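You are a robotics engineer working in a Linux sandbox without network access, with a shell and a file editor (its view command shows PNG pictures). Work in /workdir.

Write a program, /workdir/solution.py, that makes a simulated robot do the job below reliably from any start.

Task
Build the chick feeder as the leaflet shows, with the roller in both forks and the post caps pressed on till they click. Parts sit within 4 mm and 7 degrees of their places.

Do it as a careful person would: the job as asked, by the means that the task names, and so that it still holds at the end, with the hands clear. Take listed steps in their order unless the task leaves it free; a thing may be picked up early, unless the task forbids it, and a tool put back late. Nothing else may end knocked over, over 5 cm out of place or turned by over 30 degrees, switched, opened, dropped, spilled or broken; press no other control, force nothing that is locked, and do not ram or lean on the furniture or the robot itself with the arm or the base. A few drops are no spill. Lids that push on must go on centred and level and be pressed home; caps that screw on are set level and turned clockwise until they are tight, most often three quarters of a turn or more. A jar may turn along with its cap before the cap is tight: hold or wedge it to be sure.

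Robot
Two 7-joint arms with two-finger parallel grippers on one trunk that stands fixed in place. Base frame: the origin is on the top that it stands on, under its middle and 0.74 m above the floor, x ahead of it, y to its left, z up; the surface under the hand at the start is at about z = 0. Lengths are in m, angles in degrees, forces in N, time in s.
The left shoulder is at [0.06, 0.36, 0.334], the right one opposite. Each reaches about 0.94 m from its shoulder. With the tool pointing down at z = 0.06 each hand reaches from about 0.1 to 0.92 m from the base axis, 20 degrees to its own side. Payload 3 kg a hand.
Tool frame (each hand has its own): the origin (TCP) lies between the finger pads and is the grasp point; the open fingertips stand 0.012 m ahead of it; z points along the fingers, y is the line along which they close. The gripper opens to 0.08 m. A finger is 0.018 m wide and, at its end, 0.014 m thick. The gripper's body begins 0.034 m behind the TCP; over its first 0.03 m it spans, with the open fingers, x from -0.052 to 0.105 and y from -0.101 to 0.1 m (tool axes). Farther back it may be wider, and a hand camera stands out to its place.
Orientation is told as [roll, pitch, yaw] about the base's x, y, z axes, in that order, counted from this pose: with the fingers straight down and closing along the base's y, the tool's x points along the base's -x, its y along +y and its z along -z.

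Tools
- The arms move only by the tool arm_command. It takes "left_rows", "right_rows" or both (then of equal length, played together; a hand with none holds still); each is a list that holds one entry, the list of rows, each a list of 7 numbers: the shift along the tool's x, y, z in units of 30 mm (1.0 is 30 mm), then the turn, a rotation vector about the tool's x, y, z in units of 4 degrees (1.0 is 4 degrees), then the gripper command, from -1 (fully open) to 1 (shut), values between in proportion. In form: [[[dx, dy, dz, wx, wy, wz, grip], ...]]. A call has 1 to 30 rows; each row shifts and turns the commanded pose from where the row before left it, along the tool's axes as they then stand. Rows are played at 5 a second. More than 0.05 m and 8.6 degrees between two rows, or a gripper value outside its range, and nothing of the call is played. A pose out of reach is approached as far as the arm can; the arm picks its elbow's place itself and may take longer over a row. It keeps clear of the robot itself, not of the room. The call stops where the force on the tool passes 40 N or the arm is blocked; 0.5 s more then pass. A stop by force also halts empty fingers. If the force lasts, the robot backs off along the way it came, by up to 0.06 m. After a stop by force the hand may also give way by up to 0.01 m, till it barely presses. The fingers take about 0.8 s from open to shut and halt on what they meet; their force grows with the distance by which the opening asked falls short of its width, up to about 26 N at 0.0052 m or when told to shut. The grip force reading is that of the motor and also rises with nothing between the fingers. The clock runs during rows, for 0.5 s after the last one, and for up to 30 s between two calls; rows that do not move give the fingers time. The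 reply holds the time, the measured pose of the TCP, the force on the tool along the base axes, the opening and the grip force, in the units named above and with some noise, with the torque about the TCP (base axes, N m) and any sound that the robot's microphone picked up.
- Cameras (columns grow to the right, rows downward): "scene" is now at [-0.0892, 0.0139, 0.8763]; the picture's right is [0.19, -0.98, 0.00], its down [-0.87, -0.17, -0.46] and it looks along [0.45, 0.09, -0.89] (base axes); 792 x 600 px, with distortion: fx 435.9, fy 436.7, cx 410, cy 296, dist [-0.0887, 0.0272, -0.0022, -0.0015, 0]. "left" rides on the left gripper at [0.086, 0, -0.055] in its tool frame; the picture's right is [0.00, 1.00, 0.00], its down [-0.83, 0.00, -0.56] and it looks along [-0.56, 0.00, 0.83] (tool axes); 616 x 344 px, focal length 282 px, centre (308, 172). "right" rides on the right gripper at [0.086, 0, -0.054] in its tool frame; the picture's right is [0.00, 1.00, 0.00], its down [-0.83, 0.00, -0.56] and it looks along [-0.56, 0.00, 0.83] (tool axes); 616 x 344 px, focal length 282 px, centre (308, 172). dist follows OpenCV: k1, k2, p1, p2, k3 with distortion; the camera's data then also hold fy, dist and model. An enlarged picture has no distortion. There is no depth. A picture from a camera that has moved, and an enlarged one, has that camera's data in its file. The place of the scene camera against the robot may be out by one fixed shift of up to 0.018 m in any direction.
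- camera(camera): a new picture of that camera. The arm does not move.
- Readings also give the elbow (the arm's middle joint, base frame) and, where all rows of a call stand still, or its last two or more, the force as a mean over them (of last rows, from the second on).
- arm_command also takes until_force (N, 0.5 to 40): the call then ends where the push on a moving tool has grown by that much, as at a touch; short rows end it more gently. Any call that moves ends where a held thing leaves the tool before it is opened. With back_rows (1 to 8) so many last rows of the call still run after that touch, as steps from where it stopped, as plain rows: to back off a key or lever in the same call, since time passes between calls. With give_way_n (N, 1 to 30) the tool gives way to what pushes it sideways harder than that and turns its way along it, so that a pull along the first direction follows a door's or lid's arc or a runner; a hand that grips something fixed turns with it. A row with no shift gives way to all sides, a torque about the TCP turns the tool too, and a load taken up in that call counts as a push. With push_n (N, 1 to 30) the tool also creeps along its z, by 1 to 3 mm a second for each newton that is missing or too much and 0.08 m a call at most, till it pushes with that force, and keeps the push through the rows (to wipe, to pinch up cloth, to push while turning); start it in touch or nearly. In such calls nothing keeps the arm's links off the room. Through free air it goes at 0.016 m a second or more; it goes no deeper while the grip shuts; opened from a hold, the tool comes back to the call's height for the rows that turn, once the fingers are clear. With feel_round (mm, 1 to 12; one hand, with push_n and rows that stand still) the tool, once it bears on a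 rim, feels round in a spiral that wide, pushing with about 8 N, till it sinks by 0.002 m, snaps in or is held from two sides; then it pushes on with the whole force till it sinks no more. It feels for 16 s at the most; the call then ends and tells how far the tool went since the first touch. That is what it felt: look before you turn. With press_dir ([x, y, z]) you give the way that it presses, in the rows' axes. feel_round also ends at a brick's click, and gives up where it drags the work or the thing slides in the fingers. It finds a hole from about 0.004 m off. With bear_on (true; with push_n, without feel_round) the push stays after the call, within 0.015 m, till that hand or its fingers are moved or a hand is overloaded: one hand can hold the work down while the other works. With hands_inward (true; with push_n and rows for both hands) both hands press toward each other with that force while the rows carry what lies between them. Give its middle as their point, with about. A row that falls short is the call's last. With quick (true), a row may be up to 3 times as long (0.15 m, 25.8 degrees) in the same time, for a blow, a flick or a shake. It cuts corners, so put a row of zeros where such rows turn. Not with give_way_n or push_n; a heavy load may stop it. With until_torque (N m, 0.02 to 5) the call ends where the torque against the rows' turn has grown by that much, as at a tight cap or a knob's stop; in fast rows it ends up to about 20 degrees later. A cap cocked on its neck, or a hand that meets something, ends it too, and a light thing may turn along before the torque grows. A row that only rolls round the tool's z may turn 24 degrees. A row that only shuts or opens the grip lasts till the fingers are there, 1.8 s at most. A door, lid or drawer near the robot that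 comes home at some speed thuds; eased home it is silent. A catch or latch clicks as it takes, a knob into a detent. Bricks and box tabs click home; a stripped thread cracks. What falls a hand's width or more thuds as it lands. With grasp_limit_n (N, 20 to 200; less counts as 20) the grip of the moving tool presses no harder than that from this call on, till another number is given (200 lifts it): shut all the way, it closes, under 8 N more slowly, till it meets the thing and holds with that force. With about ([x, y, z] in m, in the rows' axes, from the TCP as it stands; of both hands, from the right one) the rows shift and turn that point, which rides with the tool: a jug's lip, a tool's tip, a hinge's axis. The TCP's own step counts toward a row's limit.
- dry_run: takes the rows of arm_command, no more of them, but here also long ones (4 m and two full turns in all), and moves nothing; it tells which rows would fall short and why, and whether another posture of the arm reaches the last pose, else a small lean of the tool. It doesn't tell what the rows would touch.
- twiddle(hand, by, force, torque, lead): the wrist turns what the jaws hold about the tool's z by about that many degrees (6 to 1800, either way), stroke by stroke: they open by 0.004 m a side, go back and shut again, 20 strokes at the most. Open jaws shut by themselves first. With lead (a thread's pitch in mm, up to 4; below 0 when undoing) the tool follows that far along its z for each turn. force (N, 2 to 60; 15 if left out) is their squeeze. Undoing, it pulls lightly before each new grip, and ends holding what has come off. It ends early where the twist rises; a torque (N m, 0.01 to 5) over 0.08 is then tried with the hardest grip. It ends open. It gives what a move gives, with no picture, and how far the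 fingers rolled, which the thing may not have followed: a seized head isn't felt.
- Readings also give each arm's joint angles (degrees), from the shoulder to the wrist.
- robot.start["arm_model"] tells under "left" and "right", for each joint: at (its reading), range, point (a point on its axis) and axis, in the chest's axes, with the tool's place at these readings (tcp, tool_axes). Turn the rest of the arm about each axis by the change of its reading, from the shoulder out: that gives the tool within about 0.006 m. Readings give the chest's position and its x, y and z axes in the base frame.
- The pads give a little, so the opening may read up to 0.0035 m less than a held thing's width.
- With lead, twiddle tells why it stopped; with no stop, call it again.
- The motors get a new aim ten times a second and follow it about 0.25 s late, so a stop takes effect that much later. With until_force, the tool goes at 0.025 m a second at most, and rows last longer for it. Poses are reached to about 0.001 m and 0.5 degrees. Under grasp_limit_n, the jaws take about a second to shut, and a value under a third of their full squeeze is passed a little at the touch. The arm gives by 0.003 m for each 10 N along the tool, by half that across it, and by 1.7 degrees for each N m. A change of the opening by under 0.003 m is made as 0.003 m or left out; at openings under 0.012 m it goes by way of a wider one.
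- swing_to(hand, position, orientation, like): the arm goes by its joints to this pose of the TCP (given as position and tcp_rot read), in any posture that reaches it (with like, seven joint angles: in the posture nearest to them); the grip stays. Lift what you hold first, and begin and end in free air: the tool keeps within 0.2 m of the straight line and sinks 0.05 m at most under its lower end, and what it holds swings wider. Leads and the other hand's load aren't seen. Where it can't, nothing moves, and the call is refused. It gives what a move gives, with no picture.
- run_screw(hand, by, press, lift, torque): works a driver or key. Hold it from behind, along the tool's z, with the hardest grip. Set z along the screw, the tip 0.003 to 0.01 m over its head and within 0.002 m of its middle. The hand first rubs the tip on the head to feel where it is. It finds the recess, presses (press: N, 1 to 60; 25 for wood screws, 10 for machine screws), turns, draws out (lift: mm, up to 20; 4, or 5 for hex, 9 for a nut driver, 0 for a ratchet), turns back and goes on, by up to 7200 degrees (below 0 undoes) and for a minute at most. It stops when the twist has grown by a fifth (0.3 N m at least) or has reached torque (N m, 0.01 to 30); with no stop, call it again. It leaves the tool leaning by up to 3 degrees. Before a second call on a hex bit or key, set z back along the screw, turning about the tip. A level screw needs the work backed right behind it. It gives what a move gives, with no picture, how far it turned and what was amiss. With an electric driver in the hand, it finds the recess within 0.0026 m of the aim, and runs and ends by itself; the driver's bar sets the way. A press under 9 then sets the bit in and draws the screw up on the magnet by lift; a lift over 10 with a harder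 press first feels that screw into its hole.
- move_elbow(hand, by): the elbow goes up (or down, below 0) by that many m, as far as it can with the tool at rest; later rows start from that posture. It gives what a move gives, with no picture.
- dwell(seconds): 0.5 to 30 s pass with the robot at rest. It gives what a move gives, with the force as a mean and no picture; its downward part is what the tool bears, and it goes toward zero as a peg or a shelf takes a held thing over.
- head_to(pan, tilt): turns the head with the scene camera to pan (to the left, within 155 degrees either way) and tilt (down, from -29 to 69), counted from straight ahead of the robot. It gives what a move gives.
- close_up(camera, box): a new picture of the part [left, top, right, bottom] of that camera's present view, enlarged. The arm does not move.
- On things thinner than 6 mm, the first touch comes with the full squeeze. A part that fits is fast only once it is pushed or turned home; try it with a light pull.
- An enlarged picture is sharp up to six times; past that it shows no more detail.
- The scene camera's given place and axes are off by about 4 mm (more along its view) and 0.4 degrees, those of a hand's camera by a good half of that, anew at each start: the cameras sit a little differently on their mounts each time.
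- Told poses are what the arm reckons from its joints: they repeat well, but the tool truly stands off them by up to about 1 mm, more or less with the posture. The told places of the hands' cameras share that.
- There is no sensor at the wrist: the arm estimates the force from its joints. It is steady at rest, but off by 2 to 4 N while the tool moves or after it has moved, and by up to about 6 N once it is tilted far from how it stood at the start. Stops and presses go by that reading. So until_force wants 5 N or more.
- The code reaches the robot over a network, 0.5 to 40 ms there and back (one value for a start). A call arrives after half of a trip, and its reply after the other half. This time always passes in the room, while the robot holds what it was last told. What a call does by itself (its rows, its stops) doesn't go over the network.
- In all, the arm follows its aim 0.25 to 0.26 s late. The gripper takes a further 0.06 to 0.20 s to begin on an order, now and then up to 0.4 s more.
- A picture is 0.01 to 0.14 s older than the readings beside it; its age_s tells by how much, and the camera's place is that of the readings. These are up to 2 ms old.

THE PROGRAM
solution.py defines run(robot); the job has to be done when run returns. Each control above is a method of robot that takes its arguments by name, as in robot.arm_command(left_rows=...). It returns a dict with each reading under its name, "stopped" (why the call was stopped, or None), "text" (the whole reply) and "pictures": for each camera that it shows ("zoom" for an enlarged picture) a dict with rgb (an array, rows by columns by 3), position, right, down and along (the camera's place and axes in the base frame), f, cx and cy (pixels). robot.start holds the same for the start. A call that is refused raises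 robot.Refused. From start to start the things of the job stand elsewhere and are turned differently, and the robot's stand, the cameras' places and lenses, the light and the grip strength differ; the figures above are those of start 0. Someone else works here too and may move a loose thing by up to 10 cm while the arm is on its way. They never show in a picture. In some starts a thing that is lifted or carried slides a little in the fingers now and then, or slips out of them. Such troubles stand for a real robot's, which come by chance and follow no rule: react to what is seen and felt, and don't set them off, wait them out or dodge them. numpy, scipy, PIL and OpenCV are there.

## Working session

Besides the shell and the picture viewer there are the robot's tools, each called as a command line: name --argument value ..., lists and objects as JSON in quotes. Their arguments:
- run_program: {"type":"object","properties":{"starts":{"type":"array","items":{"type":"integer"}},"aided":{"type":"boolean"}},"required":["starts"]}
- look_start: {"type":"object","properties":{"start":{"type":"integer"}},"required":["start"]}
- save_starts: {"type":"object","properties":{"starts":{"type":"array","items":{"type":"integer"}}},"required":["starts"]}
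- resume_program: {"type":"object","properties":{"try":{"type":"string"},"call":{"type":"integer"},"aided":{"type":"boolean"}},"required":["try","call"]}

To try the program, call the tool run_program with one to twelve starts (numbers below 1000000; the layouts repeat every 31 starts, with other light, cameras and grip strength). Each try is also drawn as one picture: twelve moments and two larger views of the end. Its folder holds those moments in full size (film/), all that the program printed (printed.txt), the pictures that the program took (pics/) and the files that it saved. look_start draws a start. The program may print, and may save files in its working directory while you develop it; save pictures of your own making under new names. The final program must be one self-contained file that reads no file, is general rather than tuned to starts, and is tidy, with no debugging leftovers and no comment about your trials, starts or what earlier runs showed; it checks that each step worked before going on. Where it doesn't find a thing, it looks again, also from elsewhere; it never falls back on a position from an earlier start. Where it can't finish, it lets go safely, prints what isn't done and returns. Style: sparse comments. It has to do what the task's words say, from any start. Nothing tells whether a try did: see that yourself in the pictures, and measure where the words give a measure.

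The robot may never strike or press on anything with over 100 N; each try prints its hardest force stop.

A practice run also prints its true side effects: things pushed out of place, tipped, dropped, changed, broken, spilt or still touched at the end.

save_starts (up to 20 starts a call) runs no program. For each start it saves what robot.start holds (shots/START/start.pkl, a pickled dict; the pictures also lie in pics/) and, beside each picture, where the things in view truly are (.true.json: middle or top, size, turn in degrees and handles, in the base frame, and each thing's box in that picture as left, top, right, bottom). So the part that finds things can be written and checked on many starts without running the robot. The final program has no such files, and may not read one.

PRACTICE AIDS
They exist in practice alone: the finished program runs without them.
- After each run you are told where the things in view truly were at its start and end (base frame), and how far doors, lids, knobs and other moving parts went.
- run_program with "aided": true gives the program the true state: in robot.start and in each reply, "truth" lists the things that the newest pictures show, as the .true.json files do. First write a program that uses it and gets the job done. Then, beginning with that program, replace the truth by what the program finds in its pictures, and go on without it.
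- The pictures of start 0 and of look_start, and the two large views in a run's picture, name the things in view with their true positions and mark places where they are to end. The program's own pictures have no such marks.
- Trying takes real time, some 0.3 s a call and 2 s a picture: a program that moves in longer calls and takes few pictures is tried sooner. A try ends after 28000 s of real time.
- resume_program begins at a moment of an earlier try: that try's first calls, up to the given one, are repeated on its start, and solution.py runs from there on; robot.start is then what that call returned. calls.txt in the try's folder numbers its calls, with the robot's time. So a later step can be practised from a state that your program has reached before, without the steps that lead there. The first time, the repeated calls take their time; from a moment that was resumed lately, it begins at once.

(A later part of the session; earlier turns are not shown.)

```bash
cd /workdir && cat src/f_rig.py
```

```text
# ---------------------------------------------------------------- the robot

OPEN = 0.08
FINEST = np.array([MM] * 3 + [0.5 * DEG] * 3)


class Dropped(Trouble):
    """The part has left the fingers."""


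class Refusal(Trouble):
    """The robot will not make a move."""


def numbers(array):
    return np.asarray(array, float).tolist()


def raised(T, height, way=UP):
    return shift(*(way * height)) @ T


class Hand:
    """One arm. T is where its tool is, aim where it was told to be, hold the part's pose in the tool's frame."""

    def __init__(self, name, arm):
        self.name, self.arm = name, arm
        self.grip, self.way, self.homes = -1.0, UP, []
        self.part = self.hold = self.held_width = self.way_out = None
        high = pose((0.45, arm.point[0, 1], 0.6)) @ POINTING_DOWN
        options = arm.postures(high)
        self.park = high, options[arm.strain(options).argmin()]

    def read(self, reply):
        def value(key):
            return np.array(reply[f"{self.name}_{key}"], float)

        self.T = pose(value("position")) @ spin(*value("tcp_rot")) @ POINTING_DOWN
        self.q, self.force = value("joint angles"), value("wrist_force")
        self.width = float(value("gripper_width"))

    def empty(self):
        return self.width < self.held_width - min(self.held_width / 2, 6 * MM)

    def load(self):
        return [(self.part.shape, self.hold)] if self.part else []

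    def blocks(self):
        """The hand and the arm as boxes that block a view."""
        return hand_at(self.T, self.width) + [(KNUCKLE, shift(*ball)) for ball in self.arm.place(self.q[None])[1][0]]

    def body(self):
        """Middles and radii of balls round the whole arm, its hand and what it holds."""
        middles, radii = beads(hand_at(np.eye(4), self.width) + self.load())
        return np.vstack([self.arm.place(self.q[None])[1][0], carry(self.T, middles)]), np.r_[self.arm.radius, radii]


class Rig:
    """Moves the hands and takes pictures."""

    def __init__(self, robot):
        self.robot, self.mounts, self.balance, self.heard = robot, Mounts(), {}, ""
        start = robot.start
        chest = pose(start["chest position"], np.array(start["chest axes"]).T)
        self.hands = [Hand(name, Arm(start["arm_model"][name], chest)) for name in HANDS]
        self.trunk = [(MAST, np.eye(4))] + [(FOOT, shift(*hand.arm.point[0, :2])) for hand in self.hands]
        self.note(start)
        for hand in self.hands:
            hand.aim = hand.T
            hand.lens = carry(inverse(hand.T), start["pictures"][hand.name]["position"])

    def note(self, reply):
        for hand in self.hands:
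            hand.read(reply)
        self.heard += str(reply.get("heard") or "")
        return reply

    def clicked(self):
        return "snap" in self.heard or "click" in self.heard

    def other(self, hand):
        return self.hands[hand.name == HANDS[0]]

    def moved(self, hand, reply, aim):
        self.note(reply)
        hand.aim = hand.T if aim is None or reply["stopped"] else aim
        if hand.part and hand.empty():
            raise Dropped(f"the {hand.part.shape.name} slipped out of the fingers")
        return reply["stopped"]

    def glide(self, hand, target, step=0.025, **options):
        """A straight move. Tells why it was stopped, if it was."""
        distance, angle = apart(hand.aim, target)
        count = int(np.clip(np.ceil(max(distance / step, angle / min(7.0, 300 * step))), 1, 30))
        rows, T, delta = [], hand.aim, offset(hand.aim, target) / count
        for _ in range(count):
            local = delta.reshape(2, 3) @ T[:3, :3]
            rows.append(numbers([*local[0] / 0.03, *local[1] / (4 * DEG), hand.grip]))
            T = nudged(T, delta)
        reply = self.robot.arm_command(**{f"{hand.name}_rows": [rows]}, **options)
        return self.moved(hand, reply, target)

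    def go(self, hand, target, **options):
        """A straight move through free air, which has to arrive."""
        stopped = self.glide(hand, target, **options)
        distance, angle = apart(hand.T, target)
        if distance > 2 * MM or angle > 1.5:
            hand.aim = hand.T
        if distance > 8 * MM or angle > 4:
            raise (Trouble if stopped else Refusal)(f"the {hand.name} hand fell short by {distance / MM:.0f} mm")

    def trim(self, hand, target, point=(0, 0, 0)):
        """Brings a point of the tool as near to its place at the target as the arm's finest steps allow."""
        for _ in range(3):
            delta = np.rint(offset(hand.T, target) / FINEST * 0.9) * FINEST
            delta[:3] = 0
            delta[:3] = np.rint((carry(target, point) - carry(nudged(hand.T, delta), point)) / MM * 0.95) * MM
            if not delta.any() or self.glide(hand, nudged(hand.aim, delta), step=0.01):
                return

    def feel(self, hand, **options):
        """Presses straight down from where the tool is."""
        down = numbers(-UP @ hand.T[:3, :3])
        rows = [[0.0] * 6 + [hand.grip]] * 5
        return self.moved(hand, self.robot.arm_command(**{f"{hand.name}_rows": [rows]}, press_dir=down, **options), None)

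    def jaws(self, hand, width):
        grip = float(np.clip(1 - 2 * width / OPEN, -1, 1))
        if grip != hand.grip:
            hand.grip = grip
            self.note(self.robot.arm_command(**{f"{hand.name}_rows": [[[0.0] * 6 + [grip]] * 2]}))

    def swing(self, hand, T, q):
        angles = Rotation.from_matrix((T @ inverse(POINTING_DOWN))[:3, :3]).as_euler("xyz", degrees=True)
        try:
            reply = self.robot.swing_to(hand=hand.name, position=numbers(T[:3, 3]), orientation=numbers(angles),
                                        like=numbers(q))
        except self.robot.Refused as refusal:
            raise Refusal(f"the {hand.name} arm cannot swing there: {refusal}")
        if self.moved(hand, reply, T):
            raise Trouble(f"the {hand.name} arm was stopped on its way")

    def view(self, picture, camera):
        blockers = list(self.trunk)
        for hand in self.hands:
            if camera == hand.name:
                blockers += hand_at(hand.T, hand.width, boom=False)
                picture = dict(picture, position=carry(hand.T, hand.lens))  # the tool's reading is the finer one
            else:
                blockers += hand.blocks()
        return View(picture, camera, self.mounts.mend[camera], blockers, self.balance.get(camera, 1.0))

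    def look(self, camera):
        return self.view(self.robot.camera(camera=camera)["pictures"][camera], camera)

    def zoom(self, frame):
        return self.view(self.robot.close_up(camera="scene", box=[int(e) for e in frame])["pictures"]["zoom"], "scene")

    def overview(self):
        """The whole table from the head, put together from enlarged pictures."""
        self.head = self.look("scene")
        view = copy.copy(self.head)
        width, height = view.size * 0.4
        far, near = np.clip(view.project([(0.72, 0, 0), (-0.05, 0, 0)])[0][:, 1], 0, view.size[1])
        frames = [(left, top, left + width, top + height)
                  for top in (far, near - height) for left in np.linspace(0, view.size[0] - width, 3)]
        view.sharpen([self.zoom(frame) for frame in frames], 2.5)
        return view

    def close_up(self, points):
        """An enlarged picture of these points from the head."""
        camera = self.head
        pixels = camera.project(points)[0]
        half = np.maximum(np.ptp(pixels, axis=0) / 2 + 12, camera.size / 12)
        half = min((half / camera.size).max(), 0.5) * camera.size
        middle = np.clip((pixels.min(0) + pixels.max(0)) / 2, half, camera.size - half)
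        return self.zoom([*(middle - half), *(middle + half)])
```

```bash
cd /workdir && cat src/g_plan.py
```

```text
# ---------------------------------------------------------------- the room and the ways through it

JIG = Shape("jig", [box(186, 76, (-38, -25))])
STAND = Shape("stand", [box((0, 195), 210, (0, 4))])
UNSEEN = Shape("unseen", [box(2000, 2000, (-200, 0))])
RACKS = {HOOP: Shape("rack", [box(18, 55, (0, 20))]), DIVIDER: Shape("rack", [box(21, 34, (0, 17))]),
         POST: Shape("rack", [box(28, 28, (0, 26))])}


def grounded(shape, T):
    return raised(T, -lowest([(shape, T)]))


def laid(shape, T, top):
    """The thing at T, turned the shortest way until that axis of it points up, and put on the table."""
    return grounded(shape, shape.turned(T, Rotation.align_vectors([T[2, :3]], [top])[0].as_matrix()))


def off_table(T, width):
    """The tool's pose, raised as far as the hand needs to be clear of the table."""
    return raised(T, max(0.0, 2 * MM - lowest(hand_at(T, width))))


class Part:
    """A part at T. Rest is the height at which it stands level, or None where it lies anyhow, as its views show."""

    def __init__(self, shape, T, rest):
        self.shape, self.T, self.rest = shape, T, rest
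        self.built = self.held = self.handy = False
        self.failed, self.views = [], []
        self.settle()

    def settle(self):
        """Takes out of the measured pose what the way that the part rests rules out."""
        shape, T = self.shape, self.T
        self.level = self.rest is not None or shape is ROLLER
        if self.level:
            lean = -np.arcsin(T[2, 0]) / DEG * (shape is HOOP or self.rest is None)
            self.T = shift(*T[:2, 3], T[2, 3] if self.rest is None else self.rest) @ spin(y=lean, z=heading_of(T))
        elif shape not in RACKS or not self.upright:
            flat = laid(shape, T, self.top)
            if np.abs(carry(flat - T, shape.corners)).max() < 3 * MM:
                self.T, self.level = flat, True

    def doubt(self, mm):
        return (resting_doubt if self.level else tumbled_doubt)(self.shape, self.T, mm)

    def distrust(self, hand, grasp):
        """What a grasp costs for being like those that have failed."""
        alike = [np.linalg.norm(old.T[:3, 3] - grasp.T[:3, 3]) < 12 * MM and abs(old.T[:3, 1] @ grasp.T[:3, 1]) > 0.9
                 for _, old in self.failed]
        return sum(alike) + 1.5 * self.failed.count((hand, grasp)) + 0.7 * sum(old is hand for old, _ in self.failed)

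    @property
    def upright(self):
        return self.T[2, 2] > 0.8

    @property
    def top(self):
        return max([*np.eye(3), *-np.eye(3)], key=lambda axis: self.T[2, :3] @ axis)

    @property
    def middle(self):
        return carry(self.T, self.shape.middle)


class Room:
    """What stands where."""

    def __init__(self, trunk, low, high):
        self.low, self.high = low, high
        (_, right), (far, left) = low / MM, high / MM
        beyond = [box((far + 10, far + 400), 2000, 1500), box(2000, (right - 400, right - 60), 1500),
                  box(2000, (left + 150, left + 900), (0, 290))]
        self.bounds = trunk + [(HEAD, np.eye(4)), (Shape("walls", beyond), np.eye(4))]
        self.fixed, self.parts, self.base = [], [], None
        self.to_come = []  # parts imagined in their places, when planning ahead

    def on_table(self, points):
        return ((points[:, :2] > self.low) & (points[:, :2] < self.high)).all(1)

    def things(self, *without):
        gone = [shape for shape, _ in self.to_come]
        parts = [(p.shape, p.T) for p in self.parts if not p.held and p not in without and p.shape not in gone]
        return self.fixed + [(BASE, self.base), (JIG, self.base)] + parts + self.to_come

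    def beside_base(self):
        return [thing for thing in self.things() if thing[0] not in (BASE, JIG)]

    def solids(self, *without):
        return Solids(self.bounds + self.things(*without))

    def loose(self, shape):
        return [p for p in self.parts if p.shape is shape and not p.built and not p.held]


class Grasp:
    """A way to take a part: T is the tool's pose in the part's frame before the jaws shut, shut the pose after.

    A grasp that is askew or aside lets the jaws turn or push the part into line.
    """

    def __init__(self, point, heading, width, cost, tilt=0, along=0, aside=0, askew=0, frame=np.eye(4)):
        self.width, self.pushes = width * MM, bool(aside or askew)
        self.cost = cost + (tilt / 14) ** 2 + abs(aside) / 5 + (askew / 18) ** 2
        self.fine = self.cost < 7  # good enough to put the part in with
        rise = 12 * np.cos(tilt * DEG) + 9 * abs(np.sin(tilt * DEG)) - 12
        centre = frame @ shift(*np.array(point) * MM + UP * rise * MM) @ spin(z=heading)
        lean = spin(y=tilt) @ POINTING_DOWN
        self.shut = centre @ shift(x=along * MM) @ lean
        self.T = centre @ spin(z=askew) @ shift(along * MM, aside * MM) @ lean
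        across_jaws = width * (np.cos(askew * DEG) + abs(np.sin(askew * DEG)))
        self.opening = min((across_jaws + 18 + 2 * abs(aside)) * MM, OPEN)


def grasps(point, heading, width, cost=0.0, tilts=(15, 30, 45), alongs=(), asides=(), askews=(), lean=15):
    def both(values):
        return [0] + [s * v for v in values for s in (-1, 1)]

    return [Grasp(point, heading + side, width, cost + abs(along) / lean, tilt, along, aside, askew)
            for side, tilt, along, aside, askew in itertools.product((0, 180), *map(both, (tilts, alongs, asides, askews)))]


def pinches(shape, spots, axes):
    return [(spot, np.eye(3)[axis], float(2 * shape.half[axis] / MM)) for spot in spots for axis in axes]


GRASPS = {
    TROUGH: grasps((0, 0, 26), 0, 56, alongs=(35, 70, 100)),
    DIVIDER: grasps((0, 0, 52), 90, 5),
    HOOP: grasps((0, 0, 93.7), 90, 5, tilts=(15, 30)),
    POST: grasps((0, 0, 133), 0, 26, tilts=(15, 30)) + grasps((0, 0, 133), 90, 26, 0.5, tilts=(15, 30)),
    ROLLER: grasps((0, 0, 3), 0, 26, alongs=(30, 60, 90, 120), asides=(20,)) + [
        grasp for end in (-147, 147) for grasp in grasps((end, 0, 2), 0, 6, 12.0)],
    CAP: [grasp for heading in (0, 90) for grasp in grasps(
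        (0, 0, 15), heading, 34, tilts=(15, 30, 45, 60), alongs=(13,), asides=(12,), askews=(20, 38), lean=2)],
}
PINCHES = {  # for parts that have fallen: a point, the line of the jaws or else of the wire, the width in mm
    TROUGH: pinches(TROUGH, grid(across(80, 5), 0, 20), (1,)) + pinches(TROUGH, grid(across(80, 5), (-21, 21), 20), (2,)),
    DIVIDER: pinches(DIVIDER, grid(0, 0, (10, 20, 38, 48)), (0, 1)) + pinches(DIVIDER, grid(0, (-15, 0, 15), 29), (0, 2)),
    HOOP: [(spot, unit(b - a), 5) for a, b, _ in HOOP.rods for spot in along(a, b, 24 * MM)],
    POST: pinches(POST, grid(0, 0, (10, 30, 50, 72, 95)), (0, 1)),
    ROLLER: [],
    CAP: pinches(CAP, grid(0, 0, (7, 13)), (0, 1)),
}
HOVER = 0.085
MEETING = (0.35, -0.12, 0.26), (0.55, 0.12, 0.36)  # the space in which a part changes hands
Plan = namedtuple("Plan", "cost part hand grasp seat then", defaults=[None])


class Planner:
    """Chooses postures and ways that keep an arm, its hand and its load clear of everything."""

    def __init__(self, rig, room):
        self.rig, self.room = rig, room

    def hand_gap(self, T, width, solids):
        """How far the hand is from coming too near to anything; below zero it is."""
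        fingers, body = hand_at(T, width)[:2], hand_at(T, width)[2:]
        if lowest(fingers + body) < 1.5 * MM or Solids(fingers).gap(solids) < 0.8 * MM:
            return -1.0
        return Solids(body).gap(solids) - 5 * MM

    def arm_gaps(self, hand, q, solids, other, tool=None):
        """At each posture, the arm's clearance from the room and from the other arm; with tool, also of these balls on it."""
        arm = hand.arm
        tools, balls = arm.place(q)
        own, own_radii = beads(hand_at(np.eye(4), OPEN / 2)) if tool is None else tool
        own = own @ tools[:, :3, :3].transpose(0, 2, 1) + tools[:, None, :3, 3]
        moving = np.concatenate([balls[:, arm.trunk:], own], 1)
        radii = np.r_[arm.radius[arm.trunk:], own_radii]
        count = len(radii) if tool else len(arm.radius) - arm.trunk
        room = solids.distance(moving[:, :count].reshape(-1, 3)).reshape(len(q), -1)
        gap = (np.minimum(room, moving[:, :count, 2]) - radii[:count]).min(1)
        fore = arm.wrist - arm.trunk
        between = np.linalg.norm(moving[:, fore:, None] - balls[:, None, :arm.trunk], axis=3)
        gap = np.minimum(gap, (between - radii[fore:, None] - arm.radius[:arm.trunk]).min((1, 2)) - 0.03)
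        between = cdist(moving.reshape(-1, 3), other[0]) - other[1]
        return np.array([gap, (between.min(1).reshape(len(q), -1) - radii).min(1) - 0.03])

    def parked_body(self, hand):
        idle = copy.copy(hand)
        (idle.T, idle.q), idle.part = hand.park, None
        return idle.body()

    def surroundings(self, other):
        """The solids and the balls to keep clear of. The other hand may be approached if it holds out a part."""
        if not other.part:
            return self.room.solids(), other.body()
        offered = hand_at(other.T, other.width) + [(other.part.shape, other.part.T)]
        balls = other.arm.place(other.q[None])[1][0], other.arm.radius
        return Solids(self.room.bounds + self.room.things() + offered), balls

    def reach(self, hand, poses, width, solids, other, give=0.0):
        """The cost and the first posture of going through the poses, or None. Give narrows the margins."""
        gaps, arm, most = [], hand.arm, 9 + give / MM
        for T in poses[::-1]:
            gaps.append(self.hand_gap(T, width, solids))
            if gaps[-1] < -give:
                return None
        options = arm.postures(poses[-1])
        if not len(options):
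            return None
        options = options[np.argsort(arm.strain(options))]
        options = options[np.sort(np.unique(np.rint(options[:, :6] / 10), axis=0, return_index=True)[1])[:40]]
        room = self.arm_gaps(hand, options, solids, other)
        costs = arm.strain(options) + 20 * np.maximum(0, 0.05 - room.min(0)) + 300 * np.maximum(0, 0.022 - room[1])
        costs[room.min(0) < 5 * MM - give] = np.inf
        for _ in range(3):
            q, cost = options[costs.argmin()], costs.min()
            costs[np.abs(options - q).max(1) < 25] = np.inf
            for T in poses[-2::-1]:
                q = arm.follow(q, T) if cost < most else None
                if q is None or self.arm_gaps(hand, q[None], solids, other).min() < 5 * MM - give:
                    break
                cost = max(cost, arm.strain(q[None])[0])
            else:
                if cost < most:
                    return cost + 80 * max(0, 0.015 - min(gaps)), q
        return None

    def approach(self, hand, T, width, solids, other, height=HOVER, give=0.0, lengthwise=False):
        """The cost, the direction and the first posture of the best way in to T, or None."""
        leaning, rolled = T[2, 2] > -0.99 and height == HOVER, abs(T[2, 1]) > 0.15
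        for way in [-T[:3, 2]] if lengthwise or rolled else [UP] + [-T[:3, 2], unit(-T[:3, 2] * (2, 2, 1))] * bool(leaning):
            found = self.reach(hand, [raised(T, h, way) for h in np.linspace(height, 0, 4)], width, solids, other, give)
            if found:
                return found[0], way, found[1]
        return None

    def plan(self, part, seats, height, fine=True):
        """The best hand, grasp, way in, posture and seat for taking the part to one of the seats, or None."""
        around, there = self.room.solids(), self.room.solids(part)
        others = {hand: self.parked_body(self.rig.other(hand)) for hand in self.rig.hands}
        best, known = None, {}
        cradled = Solids([(part.shape, part.T)]).gap(Solids(self.room.fixed)) < 5 * MM
        options = [(grasp.cost + part.distrust(hand, grasp), grasp, hand)
                   for grasp, hand in itertools.product(GRASPS[part.shape], self.rig.hands)
                   if part.upright and (grasp.fine or not fine) and not (cradled and grasp.pushes)]
        for least, grasp, hand in sorted(options, key=lambda option: option[0]):
            if best and least + 0.4 > best.cost:
                break
            pick = self.approach(hand, part.T @ grasp.T, grasp.opening, around, others[hand])
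            for seat in seats if pick else ():
                T = seat @ grasp.shut
                key = (hand, grasp.width, *np.round(T, 3).ravel())
                if key not in known:
                    known[key] = self.approach(hand, T, grasp.width + 12 * MM, there, others[hand], height)
                if known[key]:
                    travel = np.abs(np.r_[known[key][2] - pick[2], pick[2] - hand.q]).sum() / 1500
                    cost = least + pick[0] + known[key][0] + travel
                    if not best or cost < best.cost:
                        best = Plan(cost, part, hand, grasp, seat)
        return best

    def deepest(self, part, solids):
        """Grasps of a part that lies anyhow, each as deep as there is room for."""
        for spot, line, width in PINCHES[part.shape]:
            line = part.T[:3, :3] @ line
            y = unit(np.cross(UP, line)) if part.shape is HOOP else line
            x = unit(np.cross(y, UP))
            frame = inverse(part.T) @ pose(carry(part.T, spot), np.column_stack([x, y, np.cross(x, y)]))
            askews = (0, -25, 25) if abs(y[2]) < 0.1 and width > 20 else (0,) * int(abs(y[2]) < 0.6)
            for heading, tilt, askew in itertools.product((0, 180), range(-60, 61, 15), askews):
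                options = (Grasp((0, 0, up), heading, width, up / 4, tilt, askew=askew, frame=frame)
                           for up in (0, 3, 6, 8, 10, 11.2, 12))
                yield from itertools.islice((g for g in options if self.hand_gap(part.T @ g.T, g.opening, solids) > 0), 1)

    def pickups(self, part):
        """Plans for picking up a fallen part anyhow, the best first."""
        around, found = self.room.solids(), []
        for hand, grasp in itertools.product(self.rig.hands, self.deepest(part, around)):
            way = self.approach(hand, part.T @ grasp.T, grasp.opening, around, self.parked_body(self.rig.other(hand)))
            found += [Plan(way[0] + grasp.cost + part.distrust(hand, grasp), part, hand, grasp, None)] if way else []
        return sorted(found, key=lambda plan: plan.cost)

    def meeting(self, giver, grasp):
        """The cost, the pose and the posture in which the giver best holds out its part to be taken by that grasp."""
        taker, noise, found = self.rig.other(giver), np.random.default_rng(0), []
        solids, parked, side = self.room.solids(giver.part), self.parked_body(taker), np.sign(giver.arm.point[0, 1])
        turns = Rotation.from_quat(noise.normal(size=(2000, 4))).as_matrix()
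        handy = turns[..., 2] @ (0.3, -side, -0.7) + turns @ (giver.hold @ grasp.T)[:3, 2] @ (0.3, side, -0.7)
        posed = copy.copy(giver)
        posed.part = copy.copy(giver.part)
        for rotation in turns[np.argsort(-handy)[:50]]:
            posed.T = pose(noise.uniform(*MEETING), rotation)
            offer = self.reach(giver, [posed.T @ shift(z=-back) for back in (0, 0.03, 0.06)], giver.width, solids, parked)
            if offer and len(found) < 6:
                posed.q, posed.part.T = offer[1], posed.T @ giver.hold
                take = self.approach(taker, posed.part.T @ grasp.T, grasp.opening, *self.surroundings(posed), lengthwise=True)
                if take:
                    found.append((offer[0] + take[0], posed.T, posed.q))
        return min(found, key=lambda option: option[0], default=None)

    def relay(self, part, seats, height):
        """A plan in which one hand picks up a fallen part and the other takes it over to put it in, or None."""
        if part.rest is not None:
            return None
        there, givings, takings, found = self.room.solids(part), self.pickups(part), {}, []
        for hand, grasp, seat in itertools.product(self.rig.hands, GRASPS[part.shape], seats):
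            if givings and grasp.cost < 5 and not grasp.pushes:
                way = self.approach(hand, seat @ grasp.shut, grasp.width + 12 * MM, there,
                                    self.parked_body(self.rig.other(hand)), height)
                takings.setdefault((hand, grasp), []).extend([Plan(way[0] + grasp.cost, part, hand, grasp, seat)] if way else [])
        pairs = [(giving, min(plans, key=lambda plan: plan.cost)) for giving in givings for (hand, _), plans in takings.items()
                 if plans and hand is not giving.hand]
        tried = 0
        for giving, taking in sorted(pairs, key=lambda pair: pair[0].cost + pair[1].cost):
            if tried == 12 or len(found) == 4:
                break
            gap = min(Solids(hand_at(a.shut @ shift(z=-back), a.width + 18 * MM)).gap(Solids(hand_at(b.shut, b.width)))
                      for a, b in itertools.permutations((giving.grasp, taking.grasp)) for back in (0, 0.015, 0.04))
            if gap > 9 * MM:
                tried += 1
                giver = copy.copy(giving.hand)
                giver.part, giver.hold, giver.width = part, inverse(giving.grasp.shut), giving.grasp.width
                meeting = self.meeting(giver, taking.grasp)
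                if meeting:
                    cost = giving.cost + taking.cost + meeting[0] + 100 * max(0, 0.02 - gap)
                    found.append(giving._replace(cost=cost, then=taking))
        return min((plan for plan in found if plan.cost < 7), key=lambda plan: plan.cost, default=None)

    def plan_ahead(self, part, seats, height, to_come):
        self.room.to_come = to_come
        plan = self.plan(part, seats, height)
        self.room.to_come = []
        return plan

    def open_spots(self, part, rest):
        """The part's pose rest, shifted and turned to places on the open table, the nearest first."""
        solids, options, given = self.room.solids(part), [], []
        spots = grid(np.arange(150, 720, 40), np.arange(-640, 641, 40), 0)
        spots = spots[self.room.on_table(spots + (0.1, 0.1, 0)) & self.room.on_table(spots - (0.1, 0.1, 0))]
        for turned in range(0, 360, 30):
            T = spin(z=turned) @ shift(*-carry(rest, part.shape.middle)[:2]) @ rest
            points = carry(raised(T, 0.02), LOOKS[part.shape].core[::3])
            room = solids.distance((spots[:, None] + points).reshape(-1, 3)).reshape(len(spots), -1).min(1)
            costs = np.linalg.norm(spots - part.middle, axis=1) + 8 * np.maximum(0, 0.09 - room)
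            options += [(costs[i], shift(*spots[i]) @ T) for i in np.flatnonzero(room > 0.04)]
        for _, T in sorted(options, key=lambda option: option[0]):
            if all(apart(T, other)[0] > 0.07 for other in given):
                given.append(T)
                yield T

    def free_spots(self, part, seats, height, to_come=()):
        """Poses on the open table from which the part can well be taken to its seats."""
        was, found = part.T, []
        if part.shape in RACKS:
            return found
        for part.T in list(itertools.islice(self.open_spots(part, laid(part.shape, was, UP)), 25)):
            plan = len(found) < 3 and self.plan_ahead(part, seats, height, list(to_come))
            found += [part.T] * bool(plan and plan.cost < 2.5)
        part.T = was
        return [T @ twin for T in found for twin in part.shape.twins if twin[2, 2] > 0]

    def rescue(self, part):
        """A plan that takes a fallen part to the open table and lays it there, the right way up if it can stand so."""
        shape, there, pickups = part.shape, self.room.solids(part), self.pickups(part)
        on_edge = shape.half > 2 * shape.half.min()
        for top in sorted([*np.eye(3), *-np.eye(3)], key=lambda axis: 9 * abs(on_edge @ axis) - 2 * axis[2] - part.T[2, :3] @ axis):
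            rest = laid(shape, part.T, top)
            drops = [(-lowest(hand_at(rest @ plan.grasp.shut, plan.grasp.opening)) / MM, plan) for plan in pickups]
            fitting = sorted((pair for pair in drops if pair[0] < 10), key=lambda pair: max(pair[0], 0) / 3 + pair[1].cost)
            spots = list(itertools.islice(self.open_spots(part, rest), 6))
            for (_, plan), spot, turned in itertools.product(fitting[:6], spots, range(0, 360, 45)):
                spot = shape.turned(spot, turn(top * turned * DEG))
                width, other = plan.grasp.width + 12 * MM, self.parked_body(self.rig.other(plan.hand))
                way = self.approach(plan.hand, off_table(spot @ plan.grasp.shut, width), width, there, other, 0.04)
                if way and way[0] < 2 and Solids([(shape, spot)]).gap(there) > 0.04:
                    return plan._replace(seat=spot)
        return None

    def vantages(self, hands, points, distance, headings, slant):
        """Hands, poses and postures from which a camera sees the points, from about that far and that way."""
        miss = np.random.default_rng(0).normal(size=(1200, 6)) * np.linspace(0, 1.5, 1200)[:, None]
        heading = np.resize(headings, len(miss)) + 20 * miss[:, 0]
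        sights = Rotation.from_euler("yz", np.column_stack([12 * miss[:, 1] - slant, heading]), degrees=True).apply(-UP)
        eyes = points.mean(0) - sights * distance * np.exp(0.2 * miss[:, 2:3])
        turns = np.column_stack([15 * miss[:, 3], 20 * miss[:, 4] + 0.7 * (34 - slant), heading + 40 * miss[:, 5]])
        options = []
        for eye, angles, cost in zip(eyes, turns, (miss ** 2) @ (1, 1, 1, 0.4, 0.2, 0.2)):
            T = shift(*eye) @ spin(*angles) @ POINTING_DOWN @ shift(*-CAMERA[:3, 3])
            seen = carry(inverse(T @ CAMERA), points)
            flat = seen[:, :2] / np.maximum(seen[:, 2:], MM)
            if (np.abs(flat) < (0.95, 0.55)).all():
                options.append((cost + 6 * (flat.mean(0) ** 2).sum(), eye, T))
        options.sort(key=lambda option: option[0])
        rooms = {hand: Solids(self.room.bounds + self.room.things() + self.rig.other(hand).blocks()) for hand in hands}
        others, found = {hand: self.rig.other(hand).body() for hand in hands}, []
        for (cost, eye, T), hand in itertools.product(options, hands):
            while found and found[0][0] < cost + 1.5:
                yield found.pop(0)[1:]
            hidden = rooms[hand].hide(eye, points) | Solids(hand_at(T, hand.width, boom=False)).hide(eye, points)
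            if hidden.mean() < 0.45 and self.hand_gap(T, hand.width, rooms[hand]) > 0.015:
                reached = self.reach(hand, [T], hand.width, rooms[hand], others[hand])
                if reached:
                    cost += 4 * hidden.mean() + reached[0] + np.abs(reached[1] - hand.q).sum() / 500
                    found = sorted(found + [(cost, hand, T, reached[1])], key=lambda option: option[0])
        yield from (option[1:] for option in found)

    def routes(self, hand, goal, refused=()):
        """Lists of postures that lead to the goal posture by swings that touch nothing, plain ones first."""
        arm, other, ends = hand.arm, self.rig.other(hand).body(), np.array([hand.q, goal])
        tool, poses = beads(hand_at(np.eye(4), hand.width) + hand.load()), arm.place(ends)[0]
        low = min((carry(T, tool[0])[:, 2] - tool[1]).min() for T in poses)
        floor = UNSEEN, shift(z=np.clip(low - 0.06, 0, 0.13))  # things may have been moved, so no way dips without need
        solids = Solids(self.room.bounds + self.room.things() + [floor])
        gaps = self.arm_gaps(hand, ends, solids, other, tool).min(0)
        lean = max(30 if hand.part else 80, 10 + np.arccos(np.clip(-poses[:, 2, 2], -1, 1)).max() / DEG)

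        def clear(a, b):
            if any(np.abs(np.array([a, b]) - leg).max() < 20 for leg in refused):
                return False
            path = np.linspace(a, b, int(np.abs(b - a).max() / 2.5) + 4)
            for some in (path[::-5], path):
                tools = arm.place(some)[0]
                away = np.linalg.norm(tools[:, None, :3, 3] - poses[:, :3, 3], axis=2)
                need = np.minimum(0.03, (gaps - 3 * MM + 0.08 * away).min(1))
                if (tools[:, 2, 2] > -np.cos(lean * DEG)).any() or (self.arm_gaps(hand, some, solids, other, tool) < need).any():
                    return False
            return True

        def exits(q):
            found = [q]
            for way in (UP, unit((1, 0, 1)), unit((1, np.sign(arm.point[0, 1]), 1))):
                rung, T = q, arm.place(q[None])[0][0]
                for _ in range(6 if way is UP else 3):
                    T = raised(T, 0.06, way)
                    rung = arm.follow(rung, T) if T[2, 3] < 0.56 else None
                    if rung is None or not clear(q, rung):
                        break
                    found.append(rung)
            return found

        def shortened(path):
            reached = next(i for i in range(len(path) - 1, 0, -1) if i == 1 or clear(path[0], path[i]))
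            return [path[reached]] + (shortened(path[reached:]) if reached < len(path) - 1 else [])

        if clear(hand.q, goal):
            yield [goal]
        outs, ins = exits(hand.q), exits(goal)
        for i, j in sorted(itertools.product(range(len(outs)), range(len(ins))), key=lambda p: (sum(p), max(p)))[1:60]:
            if clear(outs[i], ins[j]):
                yield [outs[i]] * (i > 0) + [ins[j]] * (j > 0) + [goal]
        trees = [[[end[0]]] + [[end[0], q] for q in end[1:]] for end in (outs, ins)]  # each branch from its root on
        noise, weights = np.random.default_rng(0), np.array([1, 1, 0.8, 0.8, 0.4, 0.4, 0.2])
        for turn_of in range(1200):
            grown, met = trees[turn_of % 2], trees[1 - turn_of % 2]
            aim = noise.normal(grown[noise.integers(len(grown))][-1] + noise.random() * (ends[1 - turn_of % 2] - ends[turn_of % 2]) / 2,
                               noise.uniform(4, 20) / weights ** 0.5)
            branch = min(grown, key=lambda b: np.linalg.norm((b[-1] - aim) * weights))
            if arm.slack(aim).min() > 4 and clear(branch[-1], aim):
                grown.append(branch + [aim])
                nearest = min(met, key=lambda b: np.linalg.norm((b[-1] - aim) * weights))
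                if clear(aim, nearest[-1]):
                    yield shortened((grown[-1] + nearest[::-1])[::1 - 2 * (turn_of % 2)])
```

```bash
cd /workdir && sed -n 1,340p src/h_job.py
```

```text
# ---------------------------------------------------------------- the job

ATTEMPTS = 8
RESTARTS = 12


class Moved(Trouble):
    """The part is no longer where it was seen."""


class Blocked(Trouble):
    """The hand cannot get there."""


class Step:
    """A part's place on the base in mm, and how far above that place it starts to go in."""

    def __init__(self, shape, x, z, entry):
        self.shape, self.place, self.entry = shape, shift(x * MM, 0, z * MM), entry * MM
        self.hover = self.entry + 0.04 + 0.4 * shape.half[0]  # a long part may have tipped in the fingers
        self.part = None


def leaflet_steps():
    return ([Step(TROUGH, 0, -7, 7)] + [Step(DIVIDER, x, -4, 37) for x in DIVIDER_AT]
            + [Step(HOOP, x, -22, 22) for x in HOOP_AT] + [Step(POST, x, -24, 24) for x in POST_AT]
            + [Step(ROLLER, 0, 98, 36)] + [Step(CAP, x, 113, 8) for x in POST_AT])


def nearest_twin(shape, T, like):
    return min((T @ twin for twin in shape.twins), key=lambda option: apart(option, like)[1])


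class Job:
    def __init__(self, robot):
        self.rig, self.steps = Rig(robot), leaflet_steps()
        self.room, self.planner, self.lost = None, None, {}

    # ---- getting about

    def swing(self, hand, q, T=None, splits=4):
        """Swings to the posture q; in halves where the way is long or bowed, or the robot finds none."""
        tools = hand.arm.place(np.linspace(hand.q, q, 9))[0]
        T, path = tools[-1] if T is None else T, tools[:, :3, 3]
        bow = np.linalg.norm(path - np.linspace(path[0], path[-1], 9), axis=1).max()
        sag = min(path[0, 2], path[-1, 2]) - path[:, 2].min()
        if not splits or (bow < 0.15 and sag < 0.035 and np.abs(q - hand.q).max() < 130):
            try:
                return self.rig.swing(hand, T, q)
            except Refusal:
                if apart(hand.T, T)[0] < 0.12 and bow < 0.01 and np.abs(q - hand.q).max() < 40:
                    return self.rig.go(hand, T)
                if not splits:
                    raise
        self.swing(hand, (hand.q + q) / 2, splits=splits - 1)
        self.swing(hand, q, T, splits - 1)

    def travel(self, hand, T, q):
        """Swings to the pose T in the posture q."""
        refused = []
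        while len(refused) < 5:
            route = next(self.planner.routes(hand, q, refused), None)
            if route is None:
                break
            try:
                for via in route:
                    self.swing(hand, via, T if via is route[-1] else None)
                return
            except Refusal:
                refused.append(np.array([hand.q, via]))
        raise Blocked(f"there is no clear way for the {hand.name} arm")

    def park(self, *hands):
        for hand in hands:
            try:
                if apart(hand.T, hand.park[0])[0] > 0.02:
                    self.travel(hand, *hand.park)
            except Blocked:
                for one in (self.rig.other(hand), hand):
                    self.travel(one, *one.park)

    def peek(self, hands, points, distance, headings, slant=34, come_back=False):
        """A picture of the points from a hand's camera, or None where no hand gets there."""
        for hand, T, q in itertools.islice(self.planner.vantages(hands, points, distance, headings, slant), 3):
            start = hand.aim, hand.q
            try:
                self.travel(hand, T, q)
            except Blocked:
                continue
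            view = self.rig.look(hand.name)
            if come_back:
                self.travel(hand, *start)
            return view
        return None

    # ---- finding things

    def survey(self):
        rig = self.rig
        for hand in rig.hands:
            rig.glide(hand, raised(hand.T, max(0.0, 0.45 - hand.T[2, 3])), step=0.04)
            rig.swing(hand, *hand.park)
        for pan, tilt in ((0, 62), (12, 58), (-12, 58)):
            rig.robot.head_to(pan=pan, tilt=tilt)
            view = rig.overview()
            self.room = Room(rig.trunk, *table_top(view))
            bases = find(BASE, view, self.room.on_table, most=2)
            if bases and bases[0].support > 0.6:
                break
        else:
            raise Trouble("the base was not found")
        rig.mounts.add(view, bases[0])
        view.T = view.told @ rig.mounts.mend["scene"]
        self.planner, self.room.base = Planner(rig, self.room), rig.mounts.base
        view.balance = rig.balance["scene"] = colour_balance(view, self.room.base)
        for fit in find(LEAFLET, view, self.room.on_table):
            self.room.fixed += [(LEAFLET, fit.T), (STAND, fit.T @ spin(y=-29))]
        self.spot(view)
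        self.calibrate()
        self.search()
        view.T = view.told @ rig.mounts.mend["scene"]
        self.anchor(view)
        self.room.fixed += fixtures(view, self.room.things(), self.room.on_table)

    def calibrate(self):
        """Both hands look at the bare base from several sides, which tells how each camera sits."""
        rig, room = self.rig, self.room
        for hand in rig.hands:
            seen = 0
            for distance, heading in ((0.26, 90), (0.2, 0), (0.2, 180), (0.3, 270)):
                points = carry(room.base, grid((-60, 60), (-40, 40), 3))
                view = self.peek([hand], points, distance, [heading + heading_of(room.base) % 180 - 90])
                if view is None:
                    continue
                doubt = spread(3, 0.5) if seen else spread((10, 10, 4), (0.5, 0.5, 1))
                fit = Fit(BASE, room.base, doubt, [view], room.beside_base(), tries=300)
                if fit.support > 0.55:
                    rig.mounts.add(view, fit)
                    rig.balance.setdefault(hand.name, colour_balance(view, fit.T))
                    seen += 1
                    self.settle(rig.mounts.base)
            if not seen:
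                raise Trouble(f"the {hand.name} camera did not see the base")
            self.park(hand)

    def settle(self, base):
        """Moves all that the head has seen along with the base, to where the hands see it."""
        room = self.room
        change = shift(*(base - room.base)[:2, 3]) @ pose(room.base[:3, 3]) @ spin(
            z=heading_of(base) - heading_of(room.base)) @ pose(-room.base[:3, 3])
        room.base, room.fixed = base, [(shape, change @ T) for shape, T in room.fixed]
        for part in room.parts:
            part.T = change @ part.T

    def missing(self, shape):
        return sum(step.shape is shape for step in self.steps) - sum(p.shape is shape for p in self.room.parts)

    def spot(self, view):
        """Takes note of the missing parts that the picture shows."""
        room = self.room
        view.blockers += [(shape, T) for shape, T in room.fixed if shape is LEAFLET]
        for shape in GRASPS:
            if self.missing(shape):
                for fit in find(shape, view, room.on_table, room.things(), self.missing(shape)):
                    room.parts.append(Part(shape, fit.T, LOOKS[shape].rest[2, 3]))
                    rack = pose((*fit.T[:2, 3], 0)) @ spin(z=heading_of(fit.T))
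                    if shape in RACKS and all(apart(rack, T)[0] > 0.02 for _, T in room.fixed):
                        room.fixed.append((RACKS[shape], rack))

    def search(self):
        """Looks for missing parts with the hands' cameras, first where the head cannot see."""
        room = self.room
        spots = grid(np.arange(40, 800, 45), np.arange(-900, 900, 45), 10)
        spots = spots[room.on_table(spots) & (Solids(room.bounds + room.fixed).distance(spots) > 0.01)]
        worth = np.where(Solids(self.rig.head.blockers + room.things()).hide(self.rig.head.eye, spots), 1.0, 0.02)
        worth *= np.where(spots[:, 0] < 0.55, 1.0, 0.1)
        for _ in range(24):
            if not any(self.missing(shape) for shape in GRASPS):
                return
            close = cdist(spots, spots) < 0.12
            best = (close @ worth + 0.1 * worth).argmax()
            view = self.peek(self.rig.hands, spots[best] + grid(0, 0, (0, 10, 20)), 0.3, np.random.default_rng(best).permutation(12) * 30)
            worth[close[best]] *= 0.5
            if view is not None:
                self.spot(view)
                pixels, depth = view.project(spots)
                hidden = Solids(view.blockers + room.things()).hide(view.eye, spots)
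                worth[view.shows(pixels, 25) & (depth < 0.42) & ~hidden] *= 0.02

    def review(self):
        """Looks over the table again, forgets the parts that have gone from their places and finds them anew."""
        room = self.room
        self.park(*self.rig.hands)
        view = self.rig.overview()
        self.anchor(view)
        for part in [p for shape in GRASPS for p in room.loose(shape)]:
            around = Solids(view.blockers + room.things(part))
            hidden = around.hide(view.eye, carry(part.T, LOOKS[part.shape].core)).mean()
            gone = hidden < 0.3 and tinge(part.shape, part.T, view, view.marks(LOOKS[part.shape].tint)) < 0.4
            if not part.views if part.rest is None else gone:
                self.forget(part)
        if all(part.rest is not None for part in self.lost):
            self.spot(view)
        for part in self.lost:
            self.retrieve(part, view)
        self.spot(view)
        self.search()
        self.lost = {part: near for part, near in self.lost.items() if self.missing(part.shape)}

    def retrieve(self, part, overview):
        """Looks from several sides round where a part was lost. One that has fallen may lie anyhow."""
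        room, shape, views = self.room, part.shape, [overview]
        places = grid(np.arange(0, 900, 10), np.arange(-900, 900, 10), np.arange(10, 130, 10))
        places, near, rough = places[room.on_table(places)], self.lost[part] * (1, 1, 0) + 0.03 * UP, part.T
        away = np.linalg.norm(places - near, axis=1)
        for heading, radius in zip(np.arange(7) * 130, np.linspace(0.2, 0.5, 7)):
            if not self.missing(shape):
                return
            views += filter(None, [self.peek(self.rig.hands, near + grid(across(35, 4), across(35, 4), 20), 0.3, [heading])])
            if part.rest is not None:
                self.spot(views[-1])
            if not self.missing(shape):
                return
            rough, score = tumbled(shape, views, places[away < away.min() + radius], room.things(), rough)
            if score > 0.3:
                near = carry(rough, shape.middle)
            fit = len(views) > 3 and find_fallen(shape, views, [part.T, *rolled_over(shape, rough)], room.things())
            if fit and fit.support > 0.45 and (fit.supports > 0.35).sum() > 2:
                room.parts.append(Part(shape, fit.T, None))
                room.parts[-1].failed, room.parts[-1].views = part.failed, views[1:]

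    def anchor(self, view, held=()):
        """Corrects a picture's pose so that it shows the base where it is known to be."""
        room = self.room
        others = room.beside_base() + list(held)
        view.T = room.base @ inverse(Fit(BASE, room.base, spread(1.0, 0.1), [view], others, tries=30).T) @ view.T

    def forget(self, part, near=None):
        self.room.parts.remove(part)
        self.lost[part] = part.middle if near is None else near

    def sight(self, hand, part, views, doubt):
        """Adds a picture from the hand to the views and measures the loose part again."""
        shape, view, first = part.shape, self.rig.look(hand.name), not views and part.rest is not None
        views.append(view)
        if shape is ROLLER:
            views = [self.rig.close_up(carry(part.T, shape.corners))] + views
        part.settle()
        for earlier in [part.views] + [[]] * bool(part.views):
            fit = Fit(shape, part.T, part.doubt(doubt), earlier + views, self.room.things(part), tries=max(120, int(40 * doubt)))
            needed = (0.52 if first else 0.44) - 0.25 * tinge(shape, fit.T, view, view.marks(LOOKS[shape].tint))
            if fit.supports[-1] > needed and (shape is not ROLLER or fit.lengthwise > 0.25):
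                part.T, part.views = fit.T, earlier
                return fit
        if not part.held:
            self.forget(part)
        raise Moved(f"the {shape.name} has been moved")

    # ---- picking up

    def grip(self, plan):
        """Brings the open jaws round the part, looking as they go, and shuts them."""
        rig, planner, part, hand, grasp = self.rig, self.planner, plan.part, plan.hand, plan.grasp
        part.failed.append((hand, grasp))
        found = planner.approach(hand, part.T @ grasp.T, grasp.opening, *planner.surroundings(rig.other(hand)),
                                 give=2 * MM, lengthwise=part.held)
        if found is None:
            raise Trouble(f"the {part.shape.name} cannot be reached")
        _, hand.way, q = found

        def over(height):
            return raised(part.T @ grasp.T, height, hand.way)

        def room_at(T):
            return planner.hand_gap(T, grasp.opening, planner.surroundings(rig.other(hand))[0])

        rig.jaws(hand, grasp.opening)
        self.travel(hand, over(HOVER), q)
        hand.way_out, views = hand.aim, []
        self.sight(hand, part, views, 9.0 if part.held else 3.0)
        for side in (-0.06, 0.06) * (grasp.width < 0.01):  # thin parts are seen edge on from straight above
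            T = hand.aim @ shift(y=side)
            if room_at(T) > 0.01 and hand.arm.follow(hand.q, T) is not None:
                rig.go(hand, T)
                self.sight(hand, part, views, 2.0)
                rig.go(hand, over(HOVER - 0.02))
                break
        if room_at(over(MM)) < -1.5 * MM:
            raise Moved(f"the {part.shape.name} lies otherwise than it seemed")
        rig.go(hand, over(0.035))
        self.sight(hand, part, views, 1.5)
        rig.trim(hand, over(0.035))
        part.views = []
        if rig.glide(hand, raised(hand.aim, -0.035, hand.way), step=0.004, until_force=7):
            raise Trouble(f"the fingers met something beside the {part.shape.name}")
        self.sight(hand, part, views, 1.0)
        rig.trim(hand, over(0))
        if apart(hand.T, over(0))[0] > 3 * MM:
            raise Trouble(f"the hand does not get to the {part.shape.name}")
        if grasp not in GRASPS[part.shape]:  # round a fallen part the fingertips go down to what it lies on
            rig.glide(hand, raised(hand.aim, -4 * MM, hand.way), step=0.001, until_force=5)
        rig.jaws(hand, 0)
        if not -3.5 * MM < hand.width - grasp.width < 2.5 * MM:
            raise Trouble(f"the {part.shape.name} was not gripped well")
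        hand.part, hand.held_width, part.held = part, hand.width, True
        miss = inverse(hand.T) @ part.T @ grasp.T
        hand.hold = shift(y=-miss[1, 3]) @ miss @ inverse(grasp.shut)  # the jaws centre the part

    def pick(self, plan):
        rig, part, hand = self.rig, plan.part, plan.hand
        self.park(rig.other(hand))
        self.grip(plan)
        hand.homes = [part.T]
        lift = 0.008 if part.shape in (TROUGH, CAP) else 0.03
        if rig.glide(hand, raised(hand.aim, lift), step=0.006):
            hand.part, part.held = None, False
            raise Trouble(f"the {part.shape.name} does not come up")
        rig.go(hand, raised(hand.aim, HOVER - lift, hand.way))
        hand.way_out = None

    def hand_over(self, giver, plan):
        meeting = self.planner.meeting(giver, plan.grasp)
        if meeting is None:
            raise Blocked(f"the {plan.part.shape.name} cannot be passed to the other hand")
        self.travel(giver, *meeting[1:])
        plan.part.T, giver.way = giver.T @ giver.hold, -giver.T[:3, 2]
        self.grip(plan)
        plan.hand.homes, plan.hand.way_out = [], None
        self.let_go(giver)
        self.park(giver)

    # ---- putting in

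    def taker(self, step):
        """The step already done whose part takes this step's part, unless the base does."""
        takers = [s for s in self.steps if s.part and s.shape is {DIVIDER: TROUGH, CAP: POST}.get(step.shape)]
        return min(takers, key=lambda s: apart(s.place, step.place)[0], default=None)
```

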